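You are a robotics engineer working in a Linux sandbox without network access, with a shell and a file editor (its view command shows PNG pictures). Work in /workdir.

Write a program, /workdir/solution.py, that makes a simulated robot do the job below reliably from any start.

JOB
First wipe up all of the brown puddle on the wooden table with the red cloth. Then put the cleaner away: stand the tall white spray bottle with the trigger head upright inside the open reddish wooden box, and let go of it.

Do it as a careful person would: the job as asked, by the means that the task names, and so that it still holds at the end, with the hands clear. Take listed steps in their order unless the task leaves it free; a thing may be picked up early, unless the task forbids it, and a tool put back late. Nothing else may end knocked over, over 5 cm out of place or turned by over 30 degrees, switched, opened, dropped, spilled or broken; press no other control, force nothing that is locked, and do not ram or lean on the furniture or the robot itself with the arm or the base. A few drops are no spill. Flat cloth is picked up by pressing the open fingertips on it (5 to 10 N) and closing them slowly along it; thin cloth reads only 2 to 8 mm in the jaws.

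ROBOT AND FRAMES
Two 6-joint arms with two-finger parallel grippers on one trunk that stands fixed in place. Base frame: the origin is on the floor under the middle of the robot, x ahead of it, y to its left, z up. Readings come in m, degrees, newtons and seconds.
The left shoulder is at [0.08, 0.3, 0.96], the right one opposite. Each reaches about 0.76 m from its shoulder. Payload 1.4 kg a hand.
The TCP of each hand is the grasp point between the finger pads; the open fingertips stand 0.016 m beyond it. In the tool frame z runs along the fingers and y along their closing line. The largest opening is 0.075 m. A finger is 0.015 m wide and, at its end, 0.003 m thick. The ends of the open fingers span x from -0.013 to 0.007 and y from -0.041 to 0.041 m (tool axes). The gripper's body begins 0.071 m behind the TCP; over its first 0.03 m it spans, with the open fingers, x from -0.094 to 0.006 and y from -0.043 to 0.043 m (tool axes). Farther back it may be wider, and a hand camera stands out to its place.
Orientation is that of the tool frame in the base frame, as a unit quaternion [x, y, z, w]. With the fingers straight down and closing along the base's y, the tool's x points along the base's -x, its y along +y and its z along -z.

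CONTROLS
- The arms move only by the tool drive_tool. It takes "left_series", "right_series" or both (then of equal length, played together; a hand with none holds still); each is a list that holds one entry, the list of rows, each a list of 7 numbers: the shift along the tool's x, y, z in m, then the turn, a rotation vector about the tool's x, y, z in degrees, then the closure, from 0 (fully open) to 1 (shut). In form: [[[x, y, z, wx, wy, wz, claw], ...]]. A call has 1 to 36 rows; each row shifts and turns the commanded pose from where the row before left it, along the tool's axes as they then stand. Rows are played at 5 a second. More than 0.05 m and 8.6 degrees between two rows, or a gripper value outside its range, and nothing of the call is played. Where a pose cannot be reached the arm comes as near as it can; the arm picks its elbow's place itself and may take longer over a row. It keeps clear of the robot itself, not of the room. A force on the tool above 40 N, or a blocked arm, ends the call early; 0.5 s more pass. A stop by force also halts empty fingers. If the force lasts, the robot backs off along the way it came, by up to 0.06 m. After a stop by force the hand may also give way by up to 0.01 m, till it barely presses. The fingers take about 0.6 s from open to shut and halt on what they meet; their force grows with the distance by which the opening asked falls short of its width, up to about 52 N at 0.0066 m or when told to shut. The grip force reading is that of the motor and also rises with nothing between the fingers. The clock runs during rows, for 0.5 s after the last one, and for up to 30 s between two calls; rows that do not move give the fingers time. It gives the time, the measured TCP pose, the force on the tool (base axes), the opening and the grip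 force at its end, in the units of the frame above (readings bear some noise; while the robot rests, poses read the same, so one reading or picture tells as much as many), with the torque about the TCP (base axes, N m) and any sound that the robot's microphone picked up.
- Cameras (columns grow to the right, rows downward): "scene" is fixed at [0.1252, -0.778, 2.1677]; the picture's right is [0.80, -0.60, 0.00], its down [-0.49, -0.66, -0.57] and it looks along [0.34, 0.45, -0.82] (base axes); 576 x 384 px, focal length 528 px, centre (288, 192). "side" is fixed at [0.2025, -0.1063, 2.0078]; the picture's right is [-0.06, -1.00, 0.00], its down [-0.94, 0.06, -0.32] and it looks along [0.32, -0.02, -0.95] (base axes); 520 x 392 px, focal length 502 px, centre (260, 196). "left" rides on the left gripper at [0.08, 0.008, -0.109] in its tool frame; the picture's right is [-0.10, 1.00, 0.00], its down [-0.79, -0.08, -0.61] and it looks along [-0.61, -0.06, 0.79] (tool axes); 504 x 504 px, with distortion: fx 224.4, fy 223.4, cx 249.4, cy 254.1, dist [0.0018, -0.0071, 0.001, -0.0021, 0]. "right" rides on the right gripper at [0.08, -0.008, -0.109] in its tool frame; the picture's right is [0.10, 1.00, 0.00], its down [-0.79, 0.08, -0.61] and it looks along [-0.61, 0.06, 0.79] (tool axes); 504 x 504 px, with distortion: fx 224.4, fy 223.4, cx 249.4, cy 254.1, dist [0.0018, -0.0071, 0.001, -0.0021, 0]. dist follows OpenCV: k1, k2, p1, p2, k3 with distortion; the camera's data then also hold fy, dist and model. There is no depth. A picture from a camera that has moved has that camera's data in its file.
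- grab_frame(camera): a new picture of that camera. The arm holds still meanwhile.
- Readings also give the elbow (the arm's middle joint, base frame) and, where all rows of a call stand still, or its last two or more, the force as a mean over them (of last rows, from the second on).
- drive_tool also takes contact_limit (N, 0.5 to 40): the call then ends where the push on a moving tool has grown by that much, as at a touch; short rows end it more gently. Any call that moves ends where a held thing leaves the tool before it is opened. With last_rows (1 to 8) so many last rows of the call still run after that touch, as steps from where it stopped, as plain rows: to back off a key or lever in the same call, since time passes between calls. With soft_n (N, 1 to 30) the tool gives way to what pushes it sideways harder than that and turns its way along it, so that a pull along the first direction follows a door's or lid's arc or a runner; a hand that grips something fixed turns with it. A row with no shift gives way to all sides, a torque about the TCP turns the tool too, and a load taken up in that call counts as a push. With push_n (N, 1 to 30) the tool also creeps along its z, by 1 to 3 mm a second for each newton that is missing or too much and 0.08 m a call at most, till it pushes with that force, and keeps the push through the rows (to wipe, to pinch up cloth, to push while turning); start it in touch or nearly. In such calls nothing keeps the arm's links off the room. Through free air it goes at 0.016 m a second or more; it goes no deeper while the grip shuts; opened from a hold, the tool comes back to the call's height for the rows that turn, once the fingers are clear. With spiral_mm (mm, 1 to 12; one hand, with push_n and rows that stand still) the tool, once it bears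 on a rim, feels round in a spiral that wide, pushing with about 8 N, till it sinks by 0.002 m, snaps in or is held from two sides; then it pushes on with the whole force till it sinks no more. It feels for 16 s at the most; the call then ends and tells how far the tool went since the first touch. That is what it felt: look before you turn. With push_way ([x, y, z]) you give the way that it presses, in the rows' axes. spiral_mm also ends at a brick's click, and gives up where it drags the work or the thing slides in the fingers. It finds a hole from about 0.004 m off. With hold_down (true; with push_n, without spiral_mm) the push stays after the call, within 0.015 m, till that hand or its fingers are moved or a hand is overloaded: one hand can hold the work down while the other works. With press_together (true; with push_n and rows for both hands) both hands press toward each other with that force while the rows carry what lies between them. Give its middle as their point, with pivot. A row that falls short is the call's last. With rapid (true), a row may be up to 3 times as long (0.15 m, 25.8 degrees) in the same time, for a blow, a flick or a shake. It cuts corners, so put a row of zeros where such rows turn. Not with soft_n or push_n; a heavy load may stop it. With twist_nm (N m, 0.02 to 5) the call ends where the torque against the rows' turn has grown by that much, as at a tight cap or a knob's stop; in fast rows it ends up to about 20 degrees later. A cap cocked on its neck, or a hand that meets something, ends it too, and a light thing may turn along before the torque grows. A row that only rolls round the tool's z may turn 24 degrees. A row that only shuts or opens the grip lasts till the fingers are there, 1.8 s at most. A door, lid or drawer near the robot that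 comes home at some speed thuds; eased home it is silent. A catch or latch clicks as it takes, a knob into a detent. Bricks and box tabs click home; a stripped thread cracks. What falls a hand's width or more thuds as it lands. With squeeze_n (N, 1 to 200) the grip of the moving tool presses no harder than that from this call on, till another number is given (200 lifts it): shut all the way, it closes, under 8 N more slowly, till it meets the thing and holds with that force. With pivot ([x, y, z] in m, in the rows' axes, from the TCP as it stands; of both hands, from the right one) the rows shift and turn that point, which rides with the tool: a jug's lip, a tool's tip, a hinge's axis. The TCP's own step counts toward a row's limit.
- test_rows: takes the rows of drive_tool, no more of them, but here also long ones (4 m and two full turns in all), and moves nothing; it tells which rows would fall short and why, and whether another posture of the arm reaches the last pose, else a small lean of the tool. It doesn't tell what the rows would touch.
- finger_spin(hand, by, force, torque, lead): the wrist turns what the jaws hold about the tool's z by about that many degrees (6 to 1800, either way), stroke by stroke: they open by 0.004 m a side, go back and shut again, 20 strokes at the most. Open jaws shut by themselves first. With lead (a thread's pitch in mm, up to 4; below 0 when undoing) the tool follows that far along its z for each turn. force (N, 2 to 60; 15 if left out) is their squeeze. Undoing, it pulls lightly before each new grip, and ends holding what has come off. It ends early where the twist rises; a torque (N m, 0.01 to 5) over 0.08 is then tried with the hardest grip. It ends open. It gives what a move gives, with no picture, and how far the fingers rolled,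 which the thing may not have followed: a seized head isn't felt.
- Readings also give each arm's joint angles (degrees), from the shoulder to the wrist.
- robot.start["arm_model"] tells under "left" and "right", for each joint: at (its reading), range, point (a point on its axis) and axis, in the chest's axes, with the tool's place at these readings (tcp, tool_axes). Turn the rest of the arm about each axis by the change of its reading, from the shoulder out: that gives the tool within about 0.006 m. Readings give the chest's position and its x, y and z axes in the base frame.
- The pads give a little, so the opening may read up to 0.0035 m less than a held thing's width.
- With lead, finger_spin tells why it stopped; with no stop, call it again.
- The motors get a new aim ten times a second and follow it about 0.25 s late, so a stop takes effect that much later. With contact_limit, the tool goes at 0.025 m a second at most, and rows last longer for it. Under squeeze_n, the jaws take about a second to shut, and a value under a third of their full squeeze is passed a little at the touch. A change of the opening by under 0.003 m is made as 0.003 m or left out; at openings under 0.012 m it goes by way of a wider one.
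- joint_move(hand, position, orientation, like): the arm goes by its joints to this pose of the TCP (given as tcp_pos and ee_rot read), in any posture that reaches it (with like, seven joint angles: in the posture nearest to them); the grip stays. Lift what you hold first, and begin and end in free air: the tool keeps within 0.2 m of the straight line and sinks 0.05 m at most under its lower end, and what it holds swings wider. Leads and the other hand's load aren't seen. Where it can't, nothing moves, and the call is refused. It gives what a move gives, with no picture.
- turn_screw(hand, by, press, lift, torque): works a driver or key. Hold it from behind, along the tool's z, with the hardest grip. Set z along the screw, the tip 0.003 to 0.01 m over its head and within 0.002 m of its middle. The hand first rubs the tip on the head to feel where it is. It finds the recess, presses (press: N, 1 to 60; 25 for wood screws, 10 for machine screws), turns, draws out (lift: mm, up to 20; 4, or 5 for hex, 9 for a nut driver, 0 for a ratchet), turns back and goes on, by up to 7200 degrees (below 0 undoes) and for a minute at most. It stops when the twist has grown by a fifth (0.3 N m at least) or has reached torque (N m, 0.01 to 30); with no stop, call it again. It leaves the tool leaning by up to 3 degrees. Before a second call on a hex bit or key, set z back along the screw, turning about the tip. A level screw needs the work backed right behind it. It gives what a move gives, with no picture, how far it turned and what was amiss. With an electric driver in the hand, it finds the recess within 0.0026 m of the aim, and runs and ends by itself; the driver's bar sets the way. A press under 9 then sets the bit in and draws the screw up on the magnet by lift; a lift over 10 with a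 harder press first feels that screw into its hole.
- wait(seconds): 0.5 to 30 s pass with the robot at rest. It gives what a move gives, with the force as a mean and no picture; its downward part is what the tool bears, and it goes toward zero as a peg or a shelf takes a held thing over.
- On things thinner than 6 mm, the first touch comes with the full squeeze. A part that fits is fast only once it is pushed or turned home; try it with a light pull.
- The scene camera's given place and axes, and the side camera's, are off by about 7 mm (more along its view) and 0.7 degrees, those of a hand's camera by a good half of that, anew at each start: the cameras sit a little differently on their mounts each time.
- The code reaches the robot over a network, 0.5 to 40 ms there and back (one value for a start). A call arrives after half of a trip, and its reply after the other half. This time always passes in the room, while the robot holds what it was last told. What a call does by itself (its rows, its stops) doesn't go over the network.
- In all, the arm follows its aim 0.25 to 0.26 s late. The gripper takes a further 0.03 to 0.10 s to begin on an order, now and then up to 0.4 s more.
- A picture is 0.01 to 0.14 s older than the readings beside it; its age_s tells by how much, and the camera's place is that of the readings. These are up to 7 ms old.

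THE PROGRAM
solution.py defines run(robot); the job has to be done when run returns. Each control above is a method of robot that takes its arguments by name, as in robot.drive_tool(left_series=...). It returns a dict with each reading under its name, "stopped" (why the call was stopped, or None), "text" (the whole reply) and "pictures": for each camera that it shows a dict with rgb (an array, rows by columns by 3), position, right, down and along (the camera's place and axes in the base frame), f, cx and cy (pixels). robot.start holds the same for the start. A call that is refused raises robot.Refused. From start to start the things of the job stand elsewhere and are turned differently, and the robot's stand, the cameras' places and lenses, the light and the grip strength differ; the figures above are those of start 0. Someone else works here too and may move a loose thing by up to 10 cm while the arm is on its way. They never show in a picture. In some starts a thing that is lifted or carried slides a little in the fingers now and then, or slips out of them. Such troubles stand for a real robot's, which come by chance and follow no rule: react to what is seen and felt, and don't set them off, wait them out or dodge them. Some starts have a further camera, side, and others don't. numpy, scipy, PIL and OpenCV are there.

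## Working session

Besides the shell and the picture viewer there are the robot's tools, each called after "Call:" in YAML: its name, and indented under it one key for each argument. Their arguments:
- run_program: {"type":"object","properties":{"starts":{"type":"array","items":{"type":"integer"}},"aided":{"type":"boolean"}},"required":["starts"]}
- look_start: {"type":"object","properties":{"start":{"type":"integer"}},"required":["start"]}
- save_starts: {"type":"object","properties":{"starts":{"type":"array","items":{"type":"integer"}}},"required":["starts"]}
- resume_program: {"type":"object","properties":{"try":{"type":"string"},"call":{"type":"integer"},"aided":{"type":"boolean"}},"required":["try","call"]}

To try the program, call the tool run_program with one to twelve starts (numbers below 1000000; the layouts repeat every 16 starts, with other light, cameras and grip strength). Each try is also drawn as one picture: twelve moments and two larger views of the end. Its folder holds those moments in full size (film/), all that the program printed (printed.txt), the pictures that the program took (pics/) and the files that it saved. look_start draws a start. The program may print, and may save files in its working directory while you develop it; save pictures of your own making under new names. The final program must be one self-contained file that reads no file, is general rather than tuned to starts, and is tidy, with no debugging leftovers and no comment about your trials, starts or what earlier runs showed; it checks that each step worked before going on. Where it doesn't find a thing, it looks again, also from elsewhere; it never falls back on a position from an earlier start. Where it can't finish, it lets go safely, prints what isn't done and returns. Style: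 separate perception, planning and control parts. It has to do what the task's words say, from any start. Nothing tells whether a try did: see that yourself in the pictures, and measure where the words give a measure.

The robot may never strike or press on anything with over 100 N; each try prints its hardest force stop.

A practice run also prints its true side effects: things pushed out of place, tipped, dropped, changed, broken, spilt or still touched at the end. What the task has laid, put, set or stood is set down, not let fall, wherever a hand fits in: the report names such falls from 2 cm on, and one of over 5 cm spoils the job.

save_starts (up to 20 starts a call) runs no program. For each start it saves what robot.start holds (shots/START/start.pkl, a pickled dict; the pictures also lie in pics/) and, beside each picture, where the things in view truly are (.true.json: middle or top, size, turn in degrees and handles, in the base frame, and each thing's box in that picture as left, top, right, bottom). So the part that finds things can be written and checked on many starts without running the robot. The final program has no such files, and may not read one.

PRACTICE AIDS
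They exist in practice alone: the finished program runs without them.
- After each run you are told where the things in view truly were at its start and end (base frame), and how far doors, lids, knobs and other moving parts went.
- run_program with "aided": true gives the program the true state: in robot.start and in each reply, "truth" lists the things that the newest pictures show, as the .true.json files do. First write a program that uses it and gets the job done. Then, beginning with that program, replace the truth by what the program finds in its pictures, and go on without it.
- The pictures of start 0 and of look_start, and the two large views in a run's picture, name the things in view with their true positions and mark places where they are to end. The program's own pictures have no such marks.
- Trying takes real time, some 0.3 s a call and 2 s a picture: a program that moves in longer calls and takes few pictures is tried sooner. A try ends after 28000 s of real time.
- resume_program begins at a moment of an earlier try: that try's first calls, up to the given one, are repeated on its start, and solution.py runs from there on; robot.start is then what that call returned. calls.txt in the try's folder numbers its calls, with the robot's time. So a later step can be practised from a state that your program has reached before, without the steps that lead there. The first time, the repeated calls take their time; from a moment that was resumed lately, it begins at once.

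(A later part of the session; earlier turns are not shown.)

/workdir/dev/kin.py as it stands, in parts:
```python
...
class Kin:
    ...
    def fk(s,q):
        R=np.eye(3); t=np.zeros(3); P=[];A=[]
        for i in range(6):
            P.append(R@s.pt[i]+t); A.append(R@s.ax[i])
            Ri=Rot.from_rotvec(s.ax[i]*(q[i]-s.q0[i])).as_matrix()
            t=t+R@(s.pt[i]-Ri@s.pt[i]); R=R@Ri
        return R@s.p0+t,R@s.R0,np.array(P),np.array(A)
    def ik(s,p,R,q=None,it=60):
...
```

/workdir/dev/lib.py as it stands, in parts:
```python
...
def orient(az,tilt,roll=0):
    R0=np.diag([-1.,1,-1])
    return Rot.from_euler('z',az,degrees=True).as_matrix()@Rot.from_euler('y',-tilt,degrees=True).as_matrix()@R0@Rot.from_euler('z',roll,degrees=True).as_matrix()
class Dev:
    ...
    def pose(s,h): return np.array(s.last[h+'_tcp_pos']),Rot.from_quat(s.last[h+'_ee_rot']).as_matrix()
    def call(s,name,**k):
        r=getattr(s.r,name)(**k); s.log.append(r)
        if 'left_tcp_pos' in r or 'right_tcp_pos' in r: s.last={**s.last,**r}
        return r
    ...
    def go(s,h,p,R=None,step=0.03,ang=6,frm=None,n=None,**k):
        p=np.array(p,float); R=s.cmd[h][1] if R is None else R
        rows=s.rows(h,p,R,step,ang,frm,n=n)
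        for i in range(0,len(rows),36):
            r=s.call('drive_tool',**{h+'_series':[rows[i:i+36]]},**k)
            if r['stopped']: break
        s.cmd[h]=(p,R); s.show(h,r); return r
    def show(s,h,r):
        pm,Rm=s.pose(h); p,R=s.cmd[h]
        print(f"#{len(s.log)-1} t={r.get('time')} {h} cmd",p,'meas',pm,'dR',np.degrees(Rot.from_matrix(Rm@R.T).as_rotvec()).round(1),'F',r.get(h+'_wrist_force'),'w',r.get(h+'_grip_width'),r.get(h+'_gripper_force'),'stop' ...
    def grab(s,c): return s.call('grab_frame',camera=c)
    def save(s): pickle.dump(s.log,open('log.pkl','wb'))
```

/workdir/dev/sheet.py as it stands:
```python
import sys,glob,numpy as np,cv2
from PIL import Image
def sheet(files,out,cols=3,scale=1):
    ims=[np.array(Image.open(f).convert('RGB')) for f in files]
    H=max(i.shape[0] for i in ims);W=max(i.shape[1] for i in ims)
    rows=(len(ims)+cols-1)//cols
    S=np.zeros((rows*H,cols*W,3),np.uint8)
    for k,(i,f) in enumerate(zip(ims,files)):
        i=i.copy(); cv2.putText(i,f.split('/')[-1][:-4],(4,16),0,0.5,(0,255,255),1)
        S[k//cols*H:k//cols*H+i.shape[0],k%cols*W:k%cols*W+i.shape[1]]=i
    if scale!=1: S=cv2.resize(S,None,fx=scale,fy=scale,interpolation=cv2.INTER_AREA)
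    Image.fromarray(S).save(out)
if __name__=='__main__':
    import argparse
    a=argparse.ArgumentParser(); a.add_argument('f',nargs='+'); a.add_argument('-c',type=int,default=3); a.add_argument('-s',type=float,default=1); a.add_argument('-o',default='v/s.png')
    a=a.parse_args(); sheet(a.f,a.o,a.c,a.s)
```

View /workdir/v/s.png

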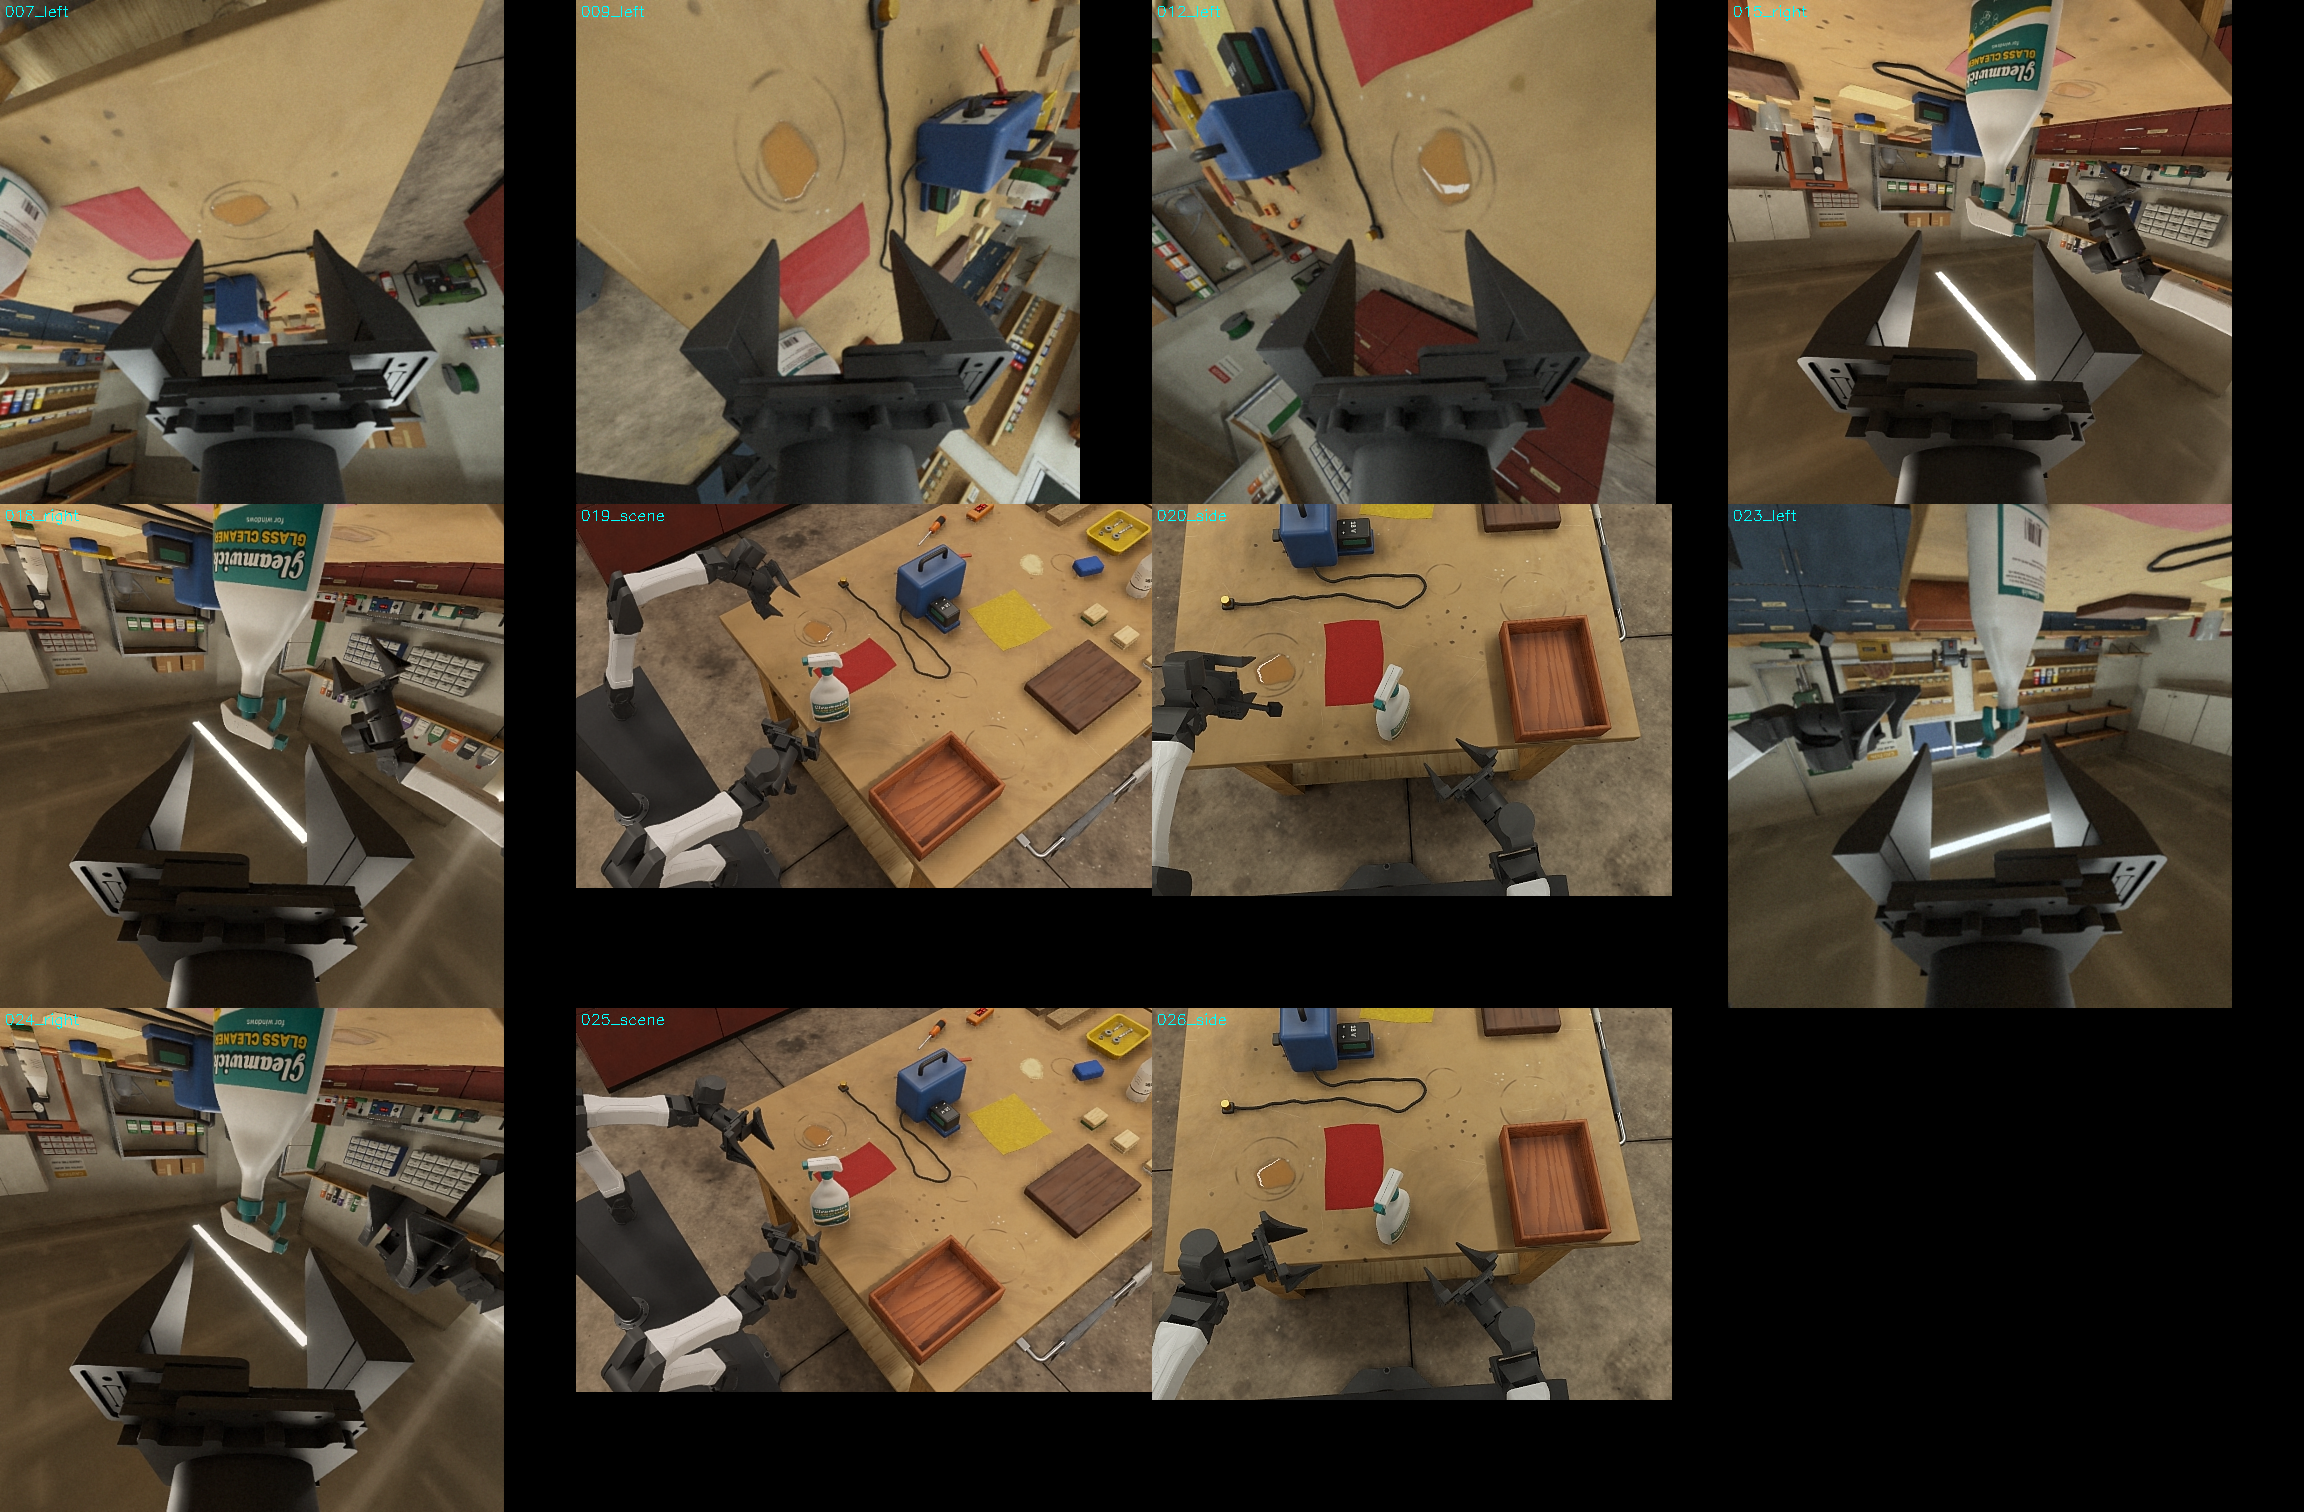

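```bash
cd /workdir; cat > dev/cam.py <<'E'
import numpy as np,cv2,pickle,json
from PIL import Image
def load(s): return pickle.load(open(f'shots/{s}/start.pkl','rb'))
def truth(s): return {t['name']:t for t in json.load(open(f'shots/{s}/pics/000_scene.true.json'))['things']}
def proj(c,P):
    P=np.asarray(P,float); d=P-c['position']
    z=d@c['along']; x=d@c['right']/z; y=d@c['down']/z
    if 'dist' in c:
        k1,k2,p1,p2,k3=c['dist']; r=x*x+y*y; g=1+k1*r+k2*r*r+k3*r**3
        x,y=x*g+2*p1*x*y+p2*(r+2*x*x),y*g+p1*(r+2*y*y)+2*p2*x*y
    return np.stack([c['cx']+c['f']*x,c['cy']+c.get('fy',c['f'])*y],-1)
def ortho(c,z=0.88,x=(0.4,1.0),y=(-0.75,0.75),res=0.002):
    X,Y=np.meshgrid(np.arange(x[1],x[0],-res),np.arange(y[1],y[0],-res),indexing='ij')
    uv=proj(c,np.stack([X,Y,np.full_like(X,z)],-1)).astype(np.float32)
    return cv2.remap(c['rgb'],uv[...,0],uv[...,1],cv2.INTER_CUBIC)
E
python3 - <<'E'
import sys; sys.path.insert(0,'dev')
from cam import *
ims=[]
for s in range(16):
    d=load(s); y=truth(s)['solvent cloth']['centre'][1]
    r=[]
    for c in ['scene','side']:
        o=ortho(d['pictures'][c],x=(0.5,0.85),y=(y-0.1,y+0.35),res=0.001)[:350,:450].copy()
        for gx in (0.6,0.7): cv2.line(o,(0,int((0.85-gx)*1000)),(20,int((0.85-gx)*1000)),(0,0,0))
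        for gy in (0.1,0.2,0.3): cv2.line(o,(int((0.35-gy)*1000),0),(int((0.35-gy)*1000),20),(0,0,0))
        r.append(o)
    ims.append(np.hstack(r))
Image.fromarray(cv2.resize(np.vstack([np.hstack(ims[i*3:i*3+3]) for i in range(5)]),None,fx=0.7,fy=0.7,interpolation=cv2.INTER_AREA)).save('v/s.png')
E
```

```text
(no output)
```

View /workdir/v/s.png

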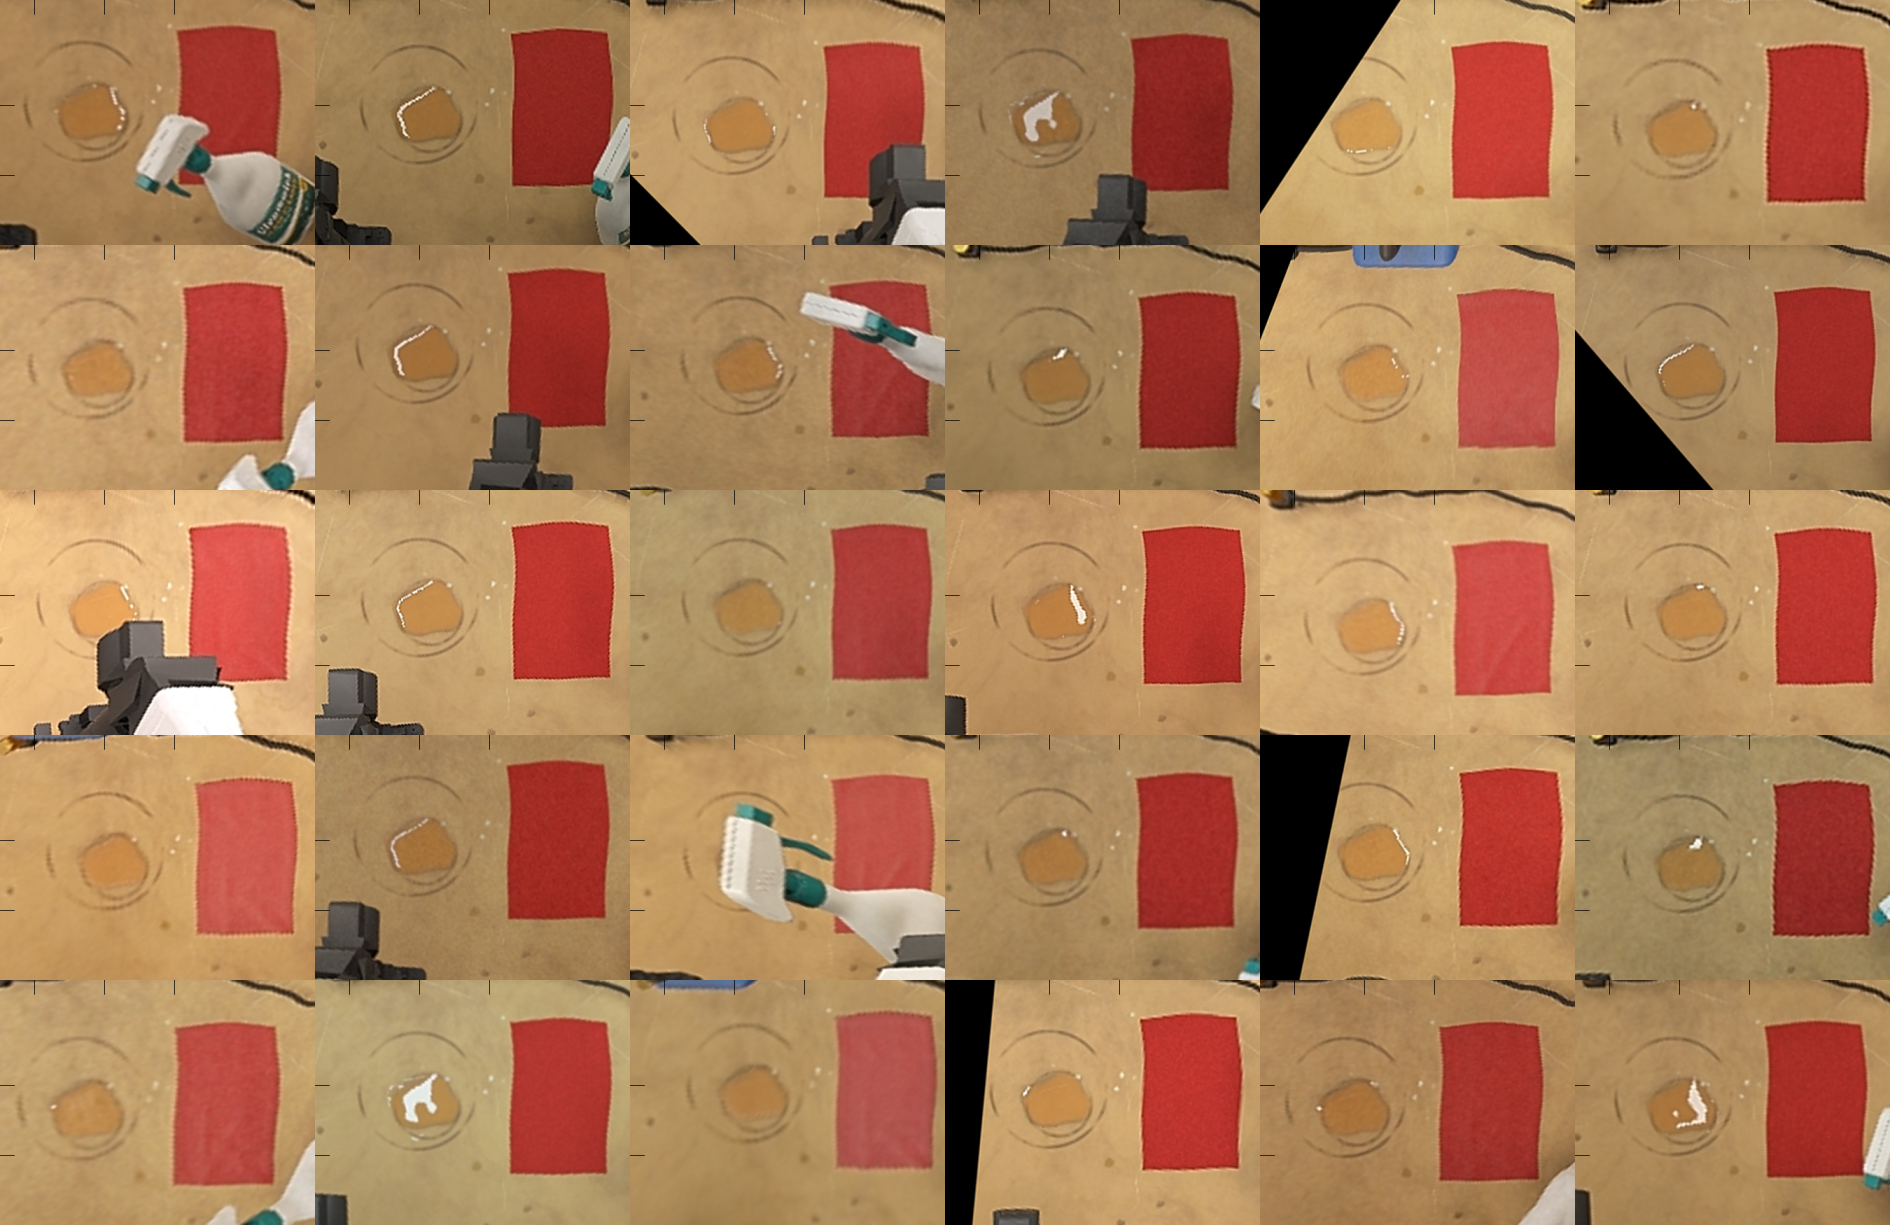

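```bash
cd /workdir; cat >> dev/lib.py <<'E'
    def tr(s,r=None):
        r=r or s.log[-1]
        for t in r.get('truth',[]) or []:
            print('   ',{k:v for k,v in t.items() if k in('name','centre','own_corners','top_z','lies_open','yaw','tilt','now')})
    def hold(s,h,claws,**k):
        rows=[[0,0,0,0,0,0,float(c)] for c in claws]; s.claw[h]=claws[-1]
        r=s.call('drive_tool',**{h+'_series':[rows]},**k); s.show(h,r); return r
    def sync(s,h): s.cmd[h]=s.pose(h)
E
cat > dev/e2.py <<'E'
def run(robot):
    d=Dev(robot); h='left'
    d.go(h,[0.38,0.3,0.98])
    R=orient(-4,40)
    d.go(h,[0.66,0.258,0.97],R)
    d.grab('left')
    d.go(h,[0.66,0.258,0.92],R)
    d.grab('left');d.grab('scene')
    r=d.go(h,[0.66,0.258,0.87],R,step=0.004,contact_limit=5); print(r['text'][:300])
    d.hold(h,[0]*3)
    d.grab('left');d.grab('scene')
    way=[float(v) for v in R.T@np.array([0,0,-1.])]
    r=d.hold(h,[0,0,0,0]+list(np.linspace(0,1,14))+[1,1],push_n=7,push_way=way); print(r['text'][:400])
    d.grab('left');d.grab('scene'); d.tr()
    d.sync(h)
    p=d.cmd[h][0]
    d.go(h,p+[0,0,0.04],step=0.01)
    d.grab('left');d.grab('scene'); d.tr()
    d.go(h,p+[0,0.195,0.04],orient(14,40),step=0.02)
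    d.grab('left');d.grab('scene');d.grab('side'); d.tr()
    d.go(h,p+[0,0.0,0.04],orient(-4,40),step=0.02)
    d.grab('left');d.grab('scene');d.grab('side'); d.tr()
    d.save()
E
cat dev/lib.py dev/e2.py > solution.py
```

```text
(no output)
```

Call:
run_program:
  starts: [1]
  aided: true

```text
start 1: the program ran to its end; ended at 22 s after 24 calls; force stops 0; side effects: solvent cloth is still touched; picture: runs/003_start1/film.png
truly, at the start (base frame, m): solvent cloth middle [0.683, 0.258, 0.881], its own corners [[0.573, 0.329, 0.881], [0.574, 0.19, 0.881], [0.79, 0.192, 0.881], [0.789, 0.33, 0.881]], 100% lying open; spray bottle middle [0.668, 0.03, 1.015], turned 25.0 degrees; cherry box middle [0.752, -0.25, 0.915], turned 168.0 degrees; spray bottle trigger middle [0.635, 0.014, 1.105], turned to -0.0 degrees (shut 0.0, open 20.0)
truly, at the end (base frame, m): solvent cloth middle [0.676, 0.218, 0.887], its own corners [[0.615, 0.281, 0.883], [0.582, 0.159, 0.881], [0.783, 0.184, 0.881], [0.722, 0.302, 0.889]], 66% lying open; spray bottle middle [0.668, 0.03, 1.015], turned 25.0 degrees; cherry box middle [0.752, -0.25, 0.915], turned 168.0 degrees; inflator hose middle [0.879, 0.269, 0.885]; spray bottle trigger middle [0.635, 0.014, 1.105], turned to -0.0 degrees (shut 0.0, open 20.0); inflator battery middle [1.02, 0.242, 0.925], turned -180.0 degrees; inflator pressure dial middle [0.998, 0.422, 0.965], turned to 0.0 degrees (shut 0.0, open 180.0); inflator chuck middle [0.86, 0.57, 0.895], turned 90.0 degrees; tire inflator middle [1.05, 0.305, 0.978], turned -180.0 degrees
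truly, parts that move: spray bottle trigger turns from 0 (shut) to 20 (open) degrees: -0 at the start, -0 to -0 on the way, -0 at the end; inflator pressure dial turns from 0 (shut) to 180 (open) degrees: 0 at the start, 0 to 0 on the way, 0 at the end
5], 'top_z': 0.91}
    {'name': 'spray bottle trigger', 'centre': [0.635, 0.014, 1.105], 'now': -0.0}
    {'name': 'inflator battery', 'centre': [1.02, 0.242, 0.925], 'yaw': -180.0, 'tilt': 0}
    {'name': 'inflator chuck', 'centre': [0.86, 0.57, 0.895], 'yaw': 90.0, 'tilt': 0}
    {'name': 'inflator pressure dial', 'centre': [0.998, 0.422, 0.965], 'now': 0.0}
    {'name': 'tire inflator', 'centre': [1.05, 0.305, 0.978], 'yaw': -180.0, 'tilt': 0}
#17 t=18.9 left cmd [0.6875 0.4532 0.9408] meas [0.6854 0.3876 0.9275] dR [ 0.8 -1.5 -6.6] F [-5.6, -2.1, 5.1] w 0.0023 57.2 stop None []
    {'name': 'solvent cloth', 'centre': [0.693, 0.369, 0.886], 'top_z': 0.906, 'own_corners': [[0.586, 0.396, 0.883], [0.634, 0.301, 0.881], [0.763, 0.295, 0.881], [0.793, 0.426, 0.881]], 'lies_open': 0.66}
    {'name': 'spray bottle', 'centre': [0.668, 0.03, 1.015], 'yaw': 25.0, 'tilt': 0}
    {'name': 'cherry box', 'centre': [0.752, -0.25, 0.915], 'yaw': 168.0, 'tilt': 0}
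    {'name': 'inflator hose', 'centre': [0.879, 0.269, 0.885], 'top_z': 0.91}
    {'name': 'inflator chuck', 'centre': [0.86, 0.57, 0.895], 'yaw': 90.0, 'tilt': 0}
    {'name': 'inflator pressure dial', 'centre': [0.998, 0.422, 0.965], 'now': 0.0}
    {'name': 'inflator battery', 'centre': [1.02, 0.242, 0.925], 'yaw': -180.0, 'tilt': 0}
    {'name': 'tire inflator', 'centre': [1.05, 0.305, 0.978], 'yaw': -180.0, 'tilt': 0}
    {'name': 'spray bottle trigger', 'centre': [0.635, 0.014, 1.105], 'now': -0.0}
#21 t=21.5 left cmd [0.6875 0.2582 0.9408] meas [0.6566 0.2065 0.9038] dR [ 0.8  2.9 -4.6] F [-2.8, 1.7, 1.3] w 0.0023 56.5 stop None []
    {'name': 'solvent cloth', 'centre': [0.676, 0.218, 0.887], 'top_z': 0.903, 'own_corners': [[0.615, 0.281, 0.883], [0.582, 0.159, 0.881], [0.783, 0.184, 0.881], [0.722, 0.302, 0.889]], 'lies_open': 0.66}
    {'name': 'spray bottle', 'centre': [0.668, 0.03, 1.015], 'yaw': 25.0, 'tilt': 0}
    {'name': 'cherry box', 'centre': [0.752, -0.25, 0.915], 'yaw': 168.0, 'tilt': 0}
    {'name': 'inflator hose', 'centre': [0.879, 0.269, 0.885], 'top_z': 0.91}
    {'name': 'spray bottle trigger', 'centre': [0.635, 0.014, 1.105], 'now': -0.0}
    {'name': 'inflator battery', 'centre': [1.02, 0.242, 0.925], 'yaw': -180.0, 'tilt': 0}
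    {'name': 'inflator pressure dial', 'centre': [0.998, 0.422, 0.965], 'now': 0.0}
    {'name': 'inflator chuck', 'centre': [0.86, 0.57, 0.895], 'yaw': 90.0, 'tilt': 0}
    {'name': 'tire inflator', 'centre': [1.05, 0.305, 0.978], 'yaw': -180.0, 'tilt': 0}
```

```bash
cd /workdir; R=runs/003_start1; grep -v -E "inflator|spray|cherry" $R/printed.txt | cut -c1-330; python3 dev/sheet.py -c 4 -s 0.85 $(ls $R/pics/*.png | grep -v 000_)
```

```text
#1 t=1.5 left cmd [0.38 0.3  0.98] meas [0.3786 0.2999 0.9753] dR [0.1 0.7 0. ] F [-4.5, 0.7, -3.1] w 0.075 0.0 stop None []
#2 t=4.0 left cmd [0.66  0.258 0.97 ] meas [0.6611 0.261  0.9736] dR [-0.1 -0.6  0.3] F [-12.2, 1.1, -3.8] w 0.075 0.2 stop None []
#4 t=4.9 left cmd [0.66  0.258 0.92 ] meas [0.6612 0.2607 0.9182] dR [0.  0.4 0.3] F [13.4, -1.0, 0.8] w 0.075 0.1 stop None []
#7 t=6.0 left cmd [0.66  0.258 0.87 ] meas [0.6594 0.26   0.9062] dR [0.  0.8 0.3] F [7.3, -0.7, 0.2] w 0.075 0.2 stop stopped in row 3 (left hand): the force on the tool changed by as much as was asked; the commanded pose now lies on the row's line, as far along as the tool got []
time: 6.0
left_tcp_pos: [0.6594, 0.26, 0.9062]
left_ee_rot: [0.03, 0.942, -0.011, 0.335]
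left_wrist_force: [7.3, -0.7, 0.2]
left_ft_torque: [0.0, 0.04, -0.03]
left_grip_width: 0.075
left_gripper_force: 0.2
left_joint angles: [3.8, 53.0, 0.0, 50.5, 37.3, 90.1, 0.1]
left_elbow: [0.2898, 0.2851, 1.119]
#8 t=7.1 left cmd [0.66  0.258 0.87 ] meas [0.6594 0.26   0.9048] dR [0.1 0.8 0.1] F [7.8, -0.8, 1.9] w 0.075 0.1 stop None []
#11 t=15.2 left cmd [0.66  0.258 0.87 ] meas [0.6875 0.2582 0.9008] dR [-0.3 -9.3  0.1] F [-0.2, -1.2, 8.3] w 0.0025 57.3 stop None []
time: 15.2
left_tcp_pos: [0.6875, 0.2582, 0.9008]
left_ee_rot: [0.032, 0.908, -0.011, 0.417]
left_wrist_force: [-0.2, -1.2, 8.3]
left_mean force: [3.15, 0.01, 5.89]
left_ft_torque: [0.03, 0.06, 0.04]
left_grip_width: 0.0025
left_gripper_force: 57.3
left_joint angles: [3.9, 51.1, 0.0, 60.6, 19.0, 90.3, -0.2]
left_elbow: [0.2849, 0.285, 1.1259]
right_tcp_pos: [0.3974, -0.2972, 0.8842]
right_ee_rot: 
    {'name': 'solvent cloth', 'centre': [0.711, 0.252, 0.886], 'top_z': 0.91, 'own_corners': [[0.609, 0.293, 0.887], [0.626, 0.196, 0.881], [0.792, 0.18, 0.881], [0.805, 0.315, 0.881]], 'lies_open': 0.66}
#14 t=16.8 left cmd [0.6875 0.2582 0.9408] meas [0.676  0.2591 0.9031] dR [0.3 5.5 0.1] F [-10.1, 0.8, 0.7] w 0.0023 57.4 stop None []
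    {'name': 'solvent cloth', 'centre': [0.699, 0.254, 0.886], 'top_z': 0.901, 'own_corners': [[0.61, 0.314, 0.884], [0.617, 0.193, 0.881], [0.784, 0.184, 0.881], [0.792, 0.319, 0.881]], 'lies_open': 0.69}
#17 t=18.9 left cmd [0.6875 0.4532 0.9408] meas [0.6854 0.3876 0.9275] dR [ 0.8 -1.5 -6.6] F [-5.6, -2.1, 5.1] w 0.0023 57.2 stop None []
    {'name': 'solvent cloth', 'centre': [0.693, 0.369, 0.886], 'top_z': 0.906, 'own_corners': [[0.586, 0.396, 0.883], [0.634, 0.301, 0.881], [0.763, 0.295, 0.881], [0.793, 0.426, 0.881]], 'lies_open': 0.66}
#21 t=21.5 left cmd [0.6875 0.2582 0.9408] meas [0.6566 0.2065 0.9038] dR [ 0.8  2.9 -4.6] F [-2.8, 1.7, 1.3] w 0.0023 56.5 stop None []
    {'name': 'solvent cloth', 'centre': [0.676, 0.218, 0.887], 'top_z': 0.903, 'own_corners': [[0.615, 0.281, 0.883], [0.582, 0.159, 0.881], [0.783, 0.184, 0.881], [0.722, 0.302, 0.889]], 'lies_open': 0.66}
```

View /workdir/v/s.png

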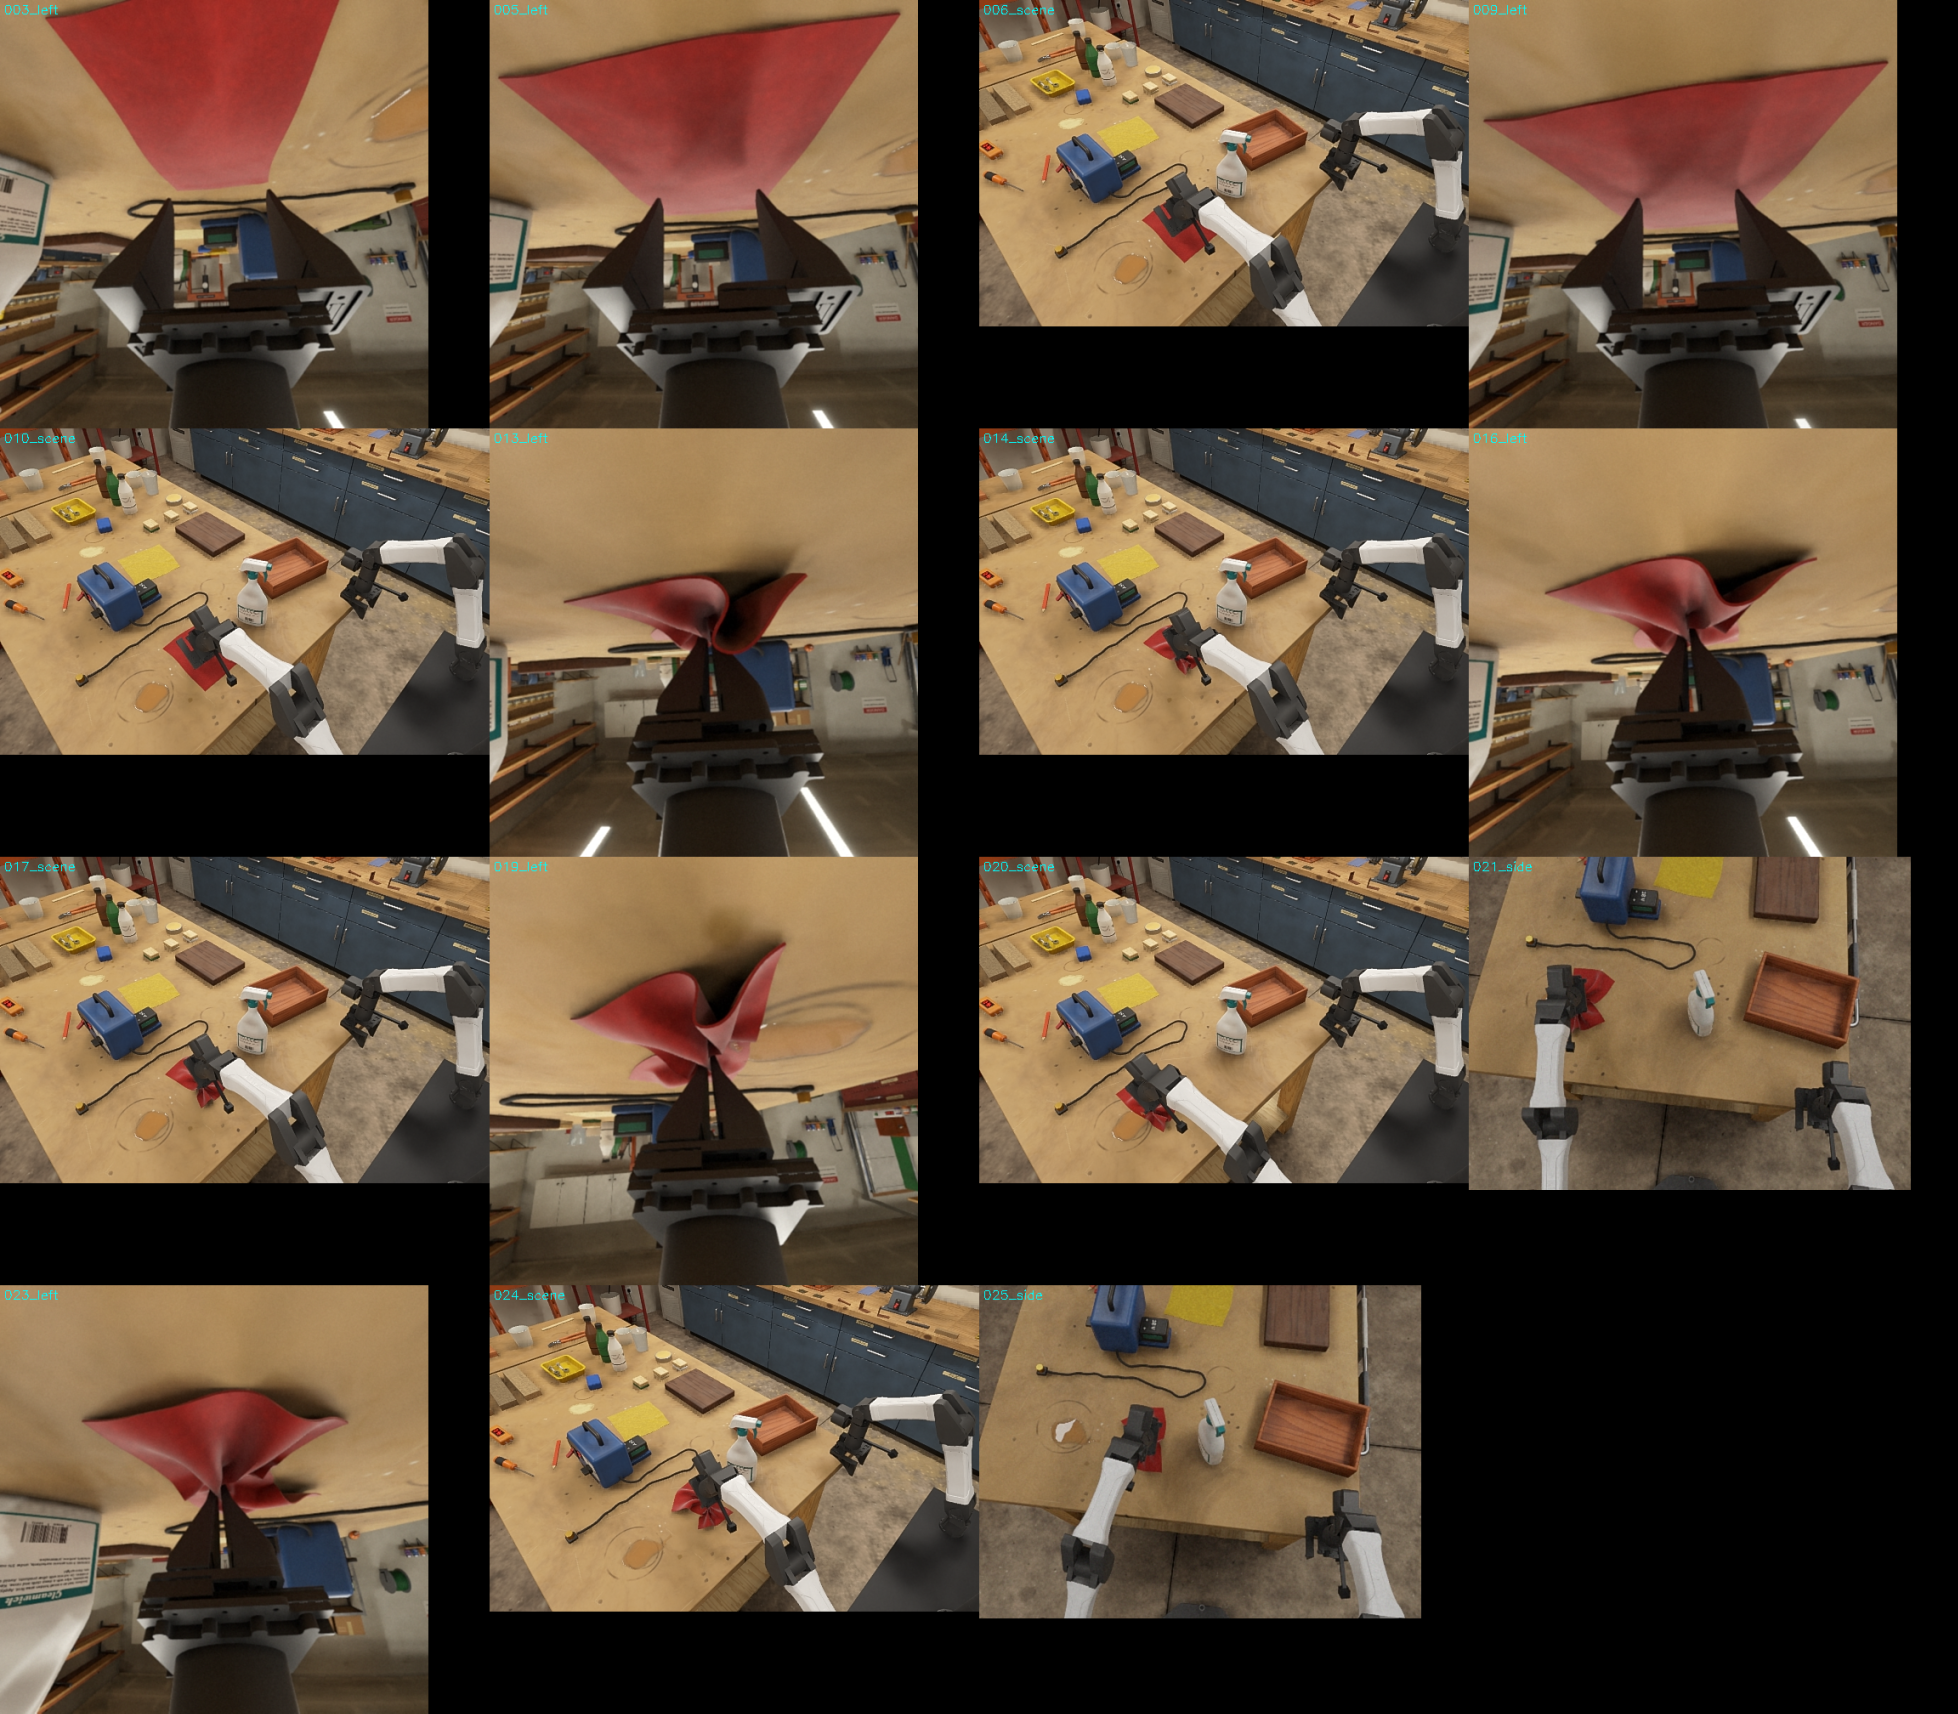

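```bash
cd /workdir; python3 - <<'E'
import pickle
L=pickle.load(open('runs/003_start1/log.pkl','rb'))
for i in (7,8,11,14,17,21):
    r=L[i]
    print(i,[ (k,v) for k,v in r.items() if k not in('text','truth','pictures') and not k.startswith(('right','chest'))])
    print([l for l in r['text'].split('\n') if not l.startswith(('left','right','chest','time'))])
E
cat runs/003_start1/calls.txt | head -30
```

```text
7 [('stopped', "stopped in row 3 (left hand): the force on the tool changed by as much as was asked; the commanded pose now lies on the row's line, as far along as the tool got"), ('time', 6.0), ('left_tcp_pos', [0.6594, 0.26, 0.9062]), ('left_ee_rot', [0.03, 0.942, -0.011, 0.335]), ('left_wrist_force', [7.3, -0.7, 0.2]), ('left_ft_torque', [0.0, 0.04, -0.03]), ('left_grip_width', 0.075), ('left_gripper_force', 0.2), ('left_joint angles', [3.8, 53.0, 0.0, 50.5, 37.3, 90.1, 0.1]), ('left_elbow', [0.2898, 0.2851, 1.119]), ("left joints allow a turn about the tool's z of", [120.0, -120.0]), ('stopped in row 3 (left hand)', "the force on the tool changed by as much as was asked; the commanded pose now lies on the row's line, as far along as the tool got")]
["stopped in row 3 (left hand): the force on the tool changed by as much as was asked; the commanded pose now lies on the row's line, as far along as the tool got"]
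8 [('stopped', None), ('time', 7.1), ('left_tcp_pos', [0.6594, 0.26, 0.9048]), ('left_ee_rot', [0.032, 0.941, -0.011, 0.335]), ('left_wrist_force', [7.8, -0.8, 1.9]), ('left_mean force', [9.9, -0.2, 1.35]), ('left_ft_torque', [0.01, 0.06, -0.03]), ('left_grip_width', 0.075), ('left_gripper_force', 0.1), ('left_joint angles', [3.9, 52.9, 0.0, 50.9, 36.9, 90.0, -0.1]), ('left_elbow', [0.2901, 0.2839, 1.1191]), ("left joints allow a turn about the tool's z of", [120.0, -120.0])]
[]
11 [('stopped', None), ('time', 15.2), ('left_tcp_pos', [0.6875, 0.2582, 0.9008]), ('left_ee_rot', [0.032, 0.908, -0.011, 0.417]), ('left_wrist_force', [-0.2, -1.2, 8.3]), ('left_mean force', [3.15, 0.01, 5.89]), ('left_ft_torque', [0.03, 0.06, 0.04]), ('left_grip_width', 0.0025), ('left_gripper_force', 57.3), ('left_joint angles', [3.9, 51.1, 0.0, 60.6, 19.0, 90.3, -0.2]), ('left_elbow', [0.2849, 0.285, 1.1259]), ("left joints allow a turn about the tool's z of", [120.0, -120.0])]
[]
14 [('stopped', None), ('time', 16.8), ('left_tcp_pos', [0.676, 0.2591, 0.9031]), ('left_ee_rot', [0.032, 0.927, -0.01, 0.373]), ('left_wrist_force', [-10.1, 0.8, 0.7]), ('left_ft_torque', [0.03, -0.12, 0.07]), ('left_grip_width', 0.0023), ('left_gripper_force', 57.4), ('left_joint angles', [3.9, 52.9, 0.0, 53.6, 29.6, 90.3, -0.2]), ('left_elbow', [0.29, 0.2839, 1.119]), ("left joints allow a turn about the tool's z of", [120.0, -120.0])]
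[]
17 [('stopped', None), ('time', 18.9), ('left_tcp_pos', [0.6854, 0.3876, 0.9275]), ('left_ee_rot', [-0.059, 0.933, 0.027, 0.354]), ('left_wrist_force', [-5.6, -2.1, 5.1]), ('left_ft_torque', [0.05, -0.04, 0.0]), ('left_grip_width', 0.0023), ('left_gripper_force', 57.2), ('left_joint angles', [-7.9, 67.5, 0.0, 18.9, 52.0, 90.0, -0.8]), ('left_elbow', [0.321, 0.3363, 1.061]), ('left hand out of reach, approached as far as the arm can', 'row 8 (row 8: the arm is stretched; short by 0.02 m and 2.0 degrees)'), ("left joints allow a turn about the tool's z of", [20.0, -20.0])]
[]
21 [('stopped', None), ('time', 21.5), ('left_tcp_pos', [0.6566, 0.2065, 0.9038]), ('left_ee_rot', [0.073, 0.946, -0.02, 0.317]), ('left_wrist_force', [-2.8, 1.7, 1.3]), ('left_ft_torque', [0.06, -0.08, 0.03]), ('left_grip_width', 0.0023), ('left_gripper_force', 56.5), ('left_joint angles', [9.1, 57.7, 0.0, 41.3, 44.0, 90.7, 0.1]), ('left_elbow', [0.3001, 0.262, 1.101]), ("left joints allow a turn about the tool's z of", [120.0, -120.0])]
[]
1 1.5 s drive_tool
2 4.0 s drive_tool
3 4.0 s grab_frame
4 4.9 s drive_tool
5 4.9 s grab_frame
6 4.9 s grab_frame
7 6.0 s drive_tool
8 7.1 s drive_tool
9 7.1 s grab_frame
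10 7.1 s grab_frame
11 15.2 s drive_tool
12 15.2 s grab_frame
13 15.2 s grab_frame
14 16.8 s drive_tool
15 16.8 s grab_frame
16 16.8 s grab_frame
17 18.9 s drive_tool
18 18.9 s grab_frame
19 18.9 s grab_frame
20 18.9 s grab_frame
21 21.5 s drive_tool
22 21.5 s grab_frame
23 21.5 s grab_frame
24 21.5 s grab_frame
```

```bash
cd /workdir; sed -n '1,/^def orient/p' dev/kin.py | head -n -1 > dev/kin0.py; cat > dev/e3.py <<'E'
def run(robot):
    d=Dev(robot); h='left'; k=Kin(robot.start,h)
    def rep():
        q=np.radians(np.array(d.last[h+'_joint angles'])[J])
        qc,e=k.ik(*d.cmd[h],q)
        p,R,P,A=k.fk(q); F=np.array(d.last.get(h+'_mean force',d.last[h+'_wrist_force'])); T=np.array(d.last[h+'_ft_torque'])
        tau=np.cross(A,p-P)@F+A@T
        print('     q',np.degrees(q).round(1),'q-qc',np.degrees(q-qc).round(2),'tau',tau.round(2),'fkerr',((p-d.pose(h)[0])*1000).round(1))
    def jm(p,R):
        r=d.call('joint_move',hand=h,position=list(map(float,p)),orientation=list(map(float,Rot.from_matrix(R).as_quat())))
        d.cmd[h]=(np.array(p),R); d.show(h,r); print([l for l in r['text'].split('\n') if not l.startswith(('left_','right_','chest','time'))])
    d.go(h,[0.38,0.3,0.98]); rep()
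    R=orient(0,40)
    jm([0.6,0.3,0.97],R); rep()
    jm([0.6,0.3,0.97],R); rep()
    r=d.call('test_rows',left_series=[d.rows(h,np.array([0.78,0.3,0.97]),R,n=36)]); print(r['text'])
    for x in np.arange(0.62,0.72,0.005): print(round(x,3),np.degrees(k.ik(np.array([x,0.3,0.97]),R)[0][2]).round(1),end='; ')
    print()
    d.go(h,[0.54,0.45,0.97],orient(17,35)); rep()
    d.hold(h,[1,1,1,1]);rep()
    for z in np.arange(0.92,0.829,-0.01):
        d.go(h,[0.54,0.45,z],n=2); d.hold(h,[1,1,1]); rep()
    d.grab('left'); d.grab('scene')
    for z in np.arange(0.85,0.93,0.02):
        d.go(h,[0.54,0.45,z],n=2); d.hold(h,[1,1,1]); rep()
    d.save()
E
cat dev/lib.py dev/kin0.py dev/e3.py > solution.py
```

```text
(no output)
```

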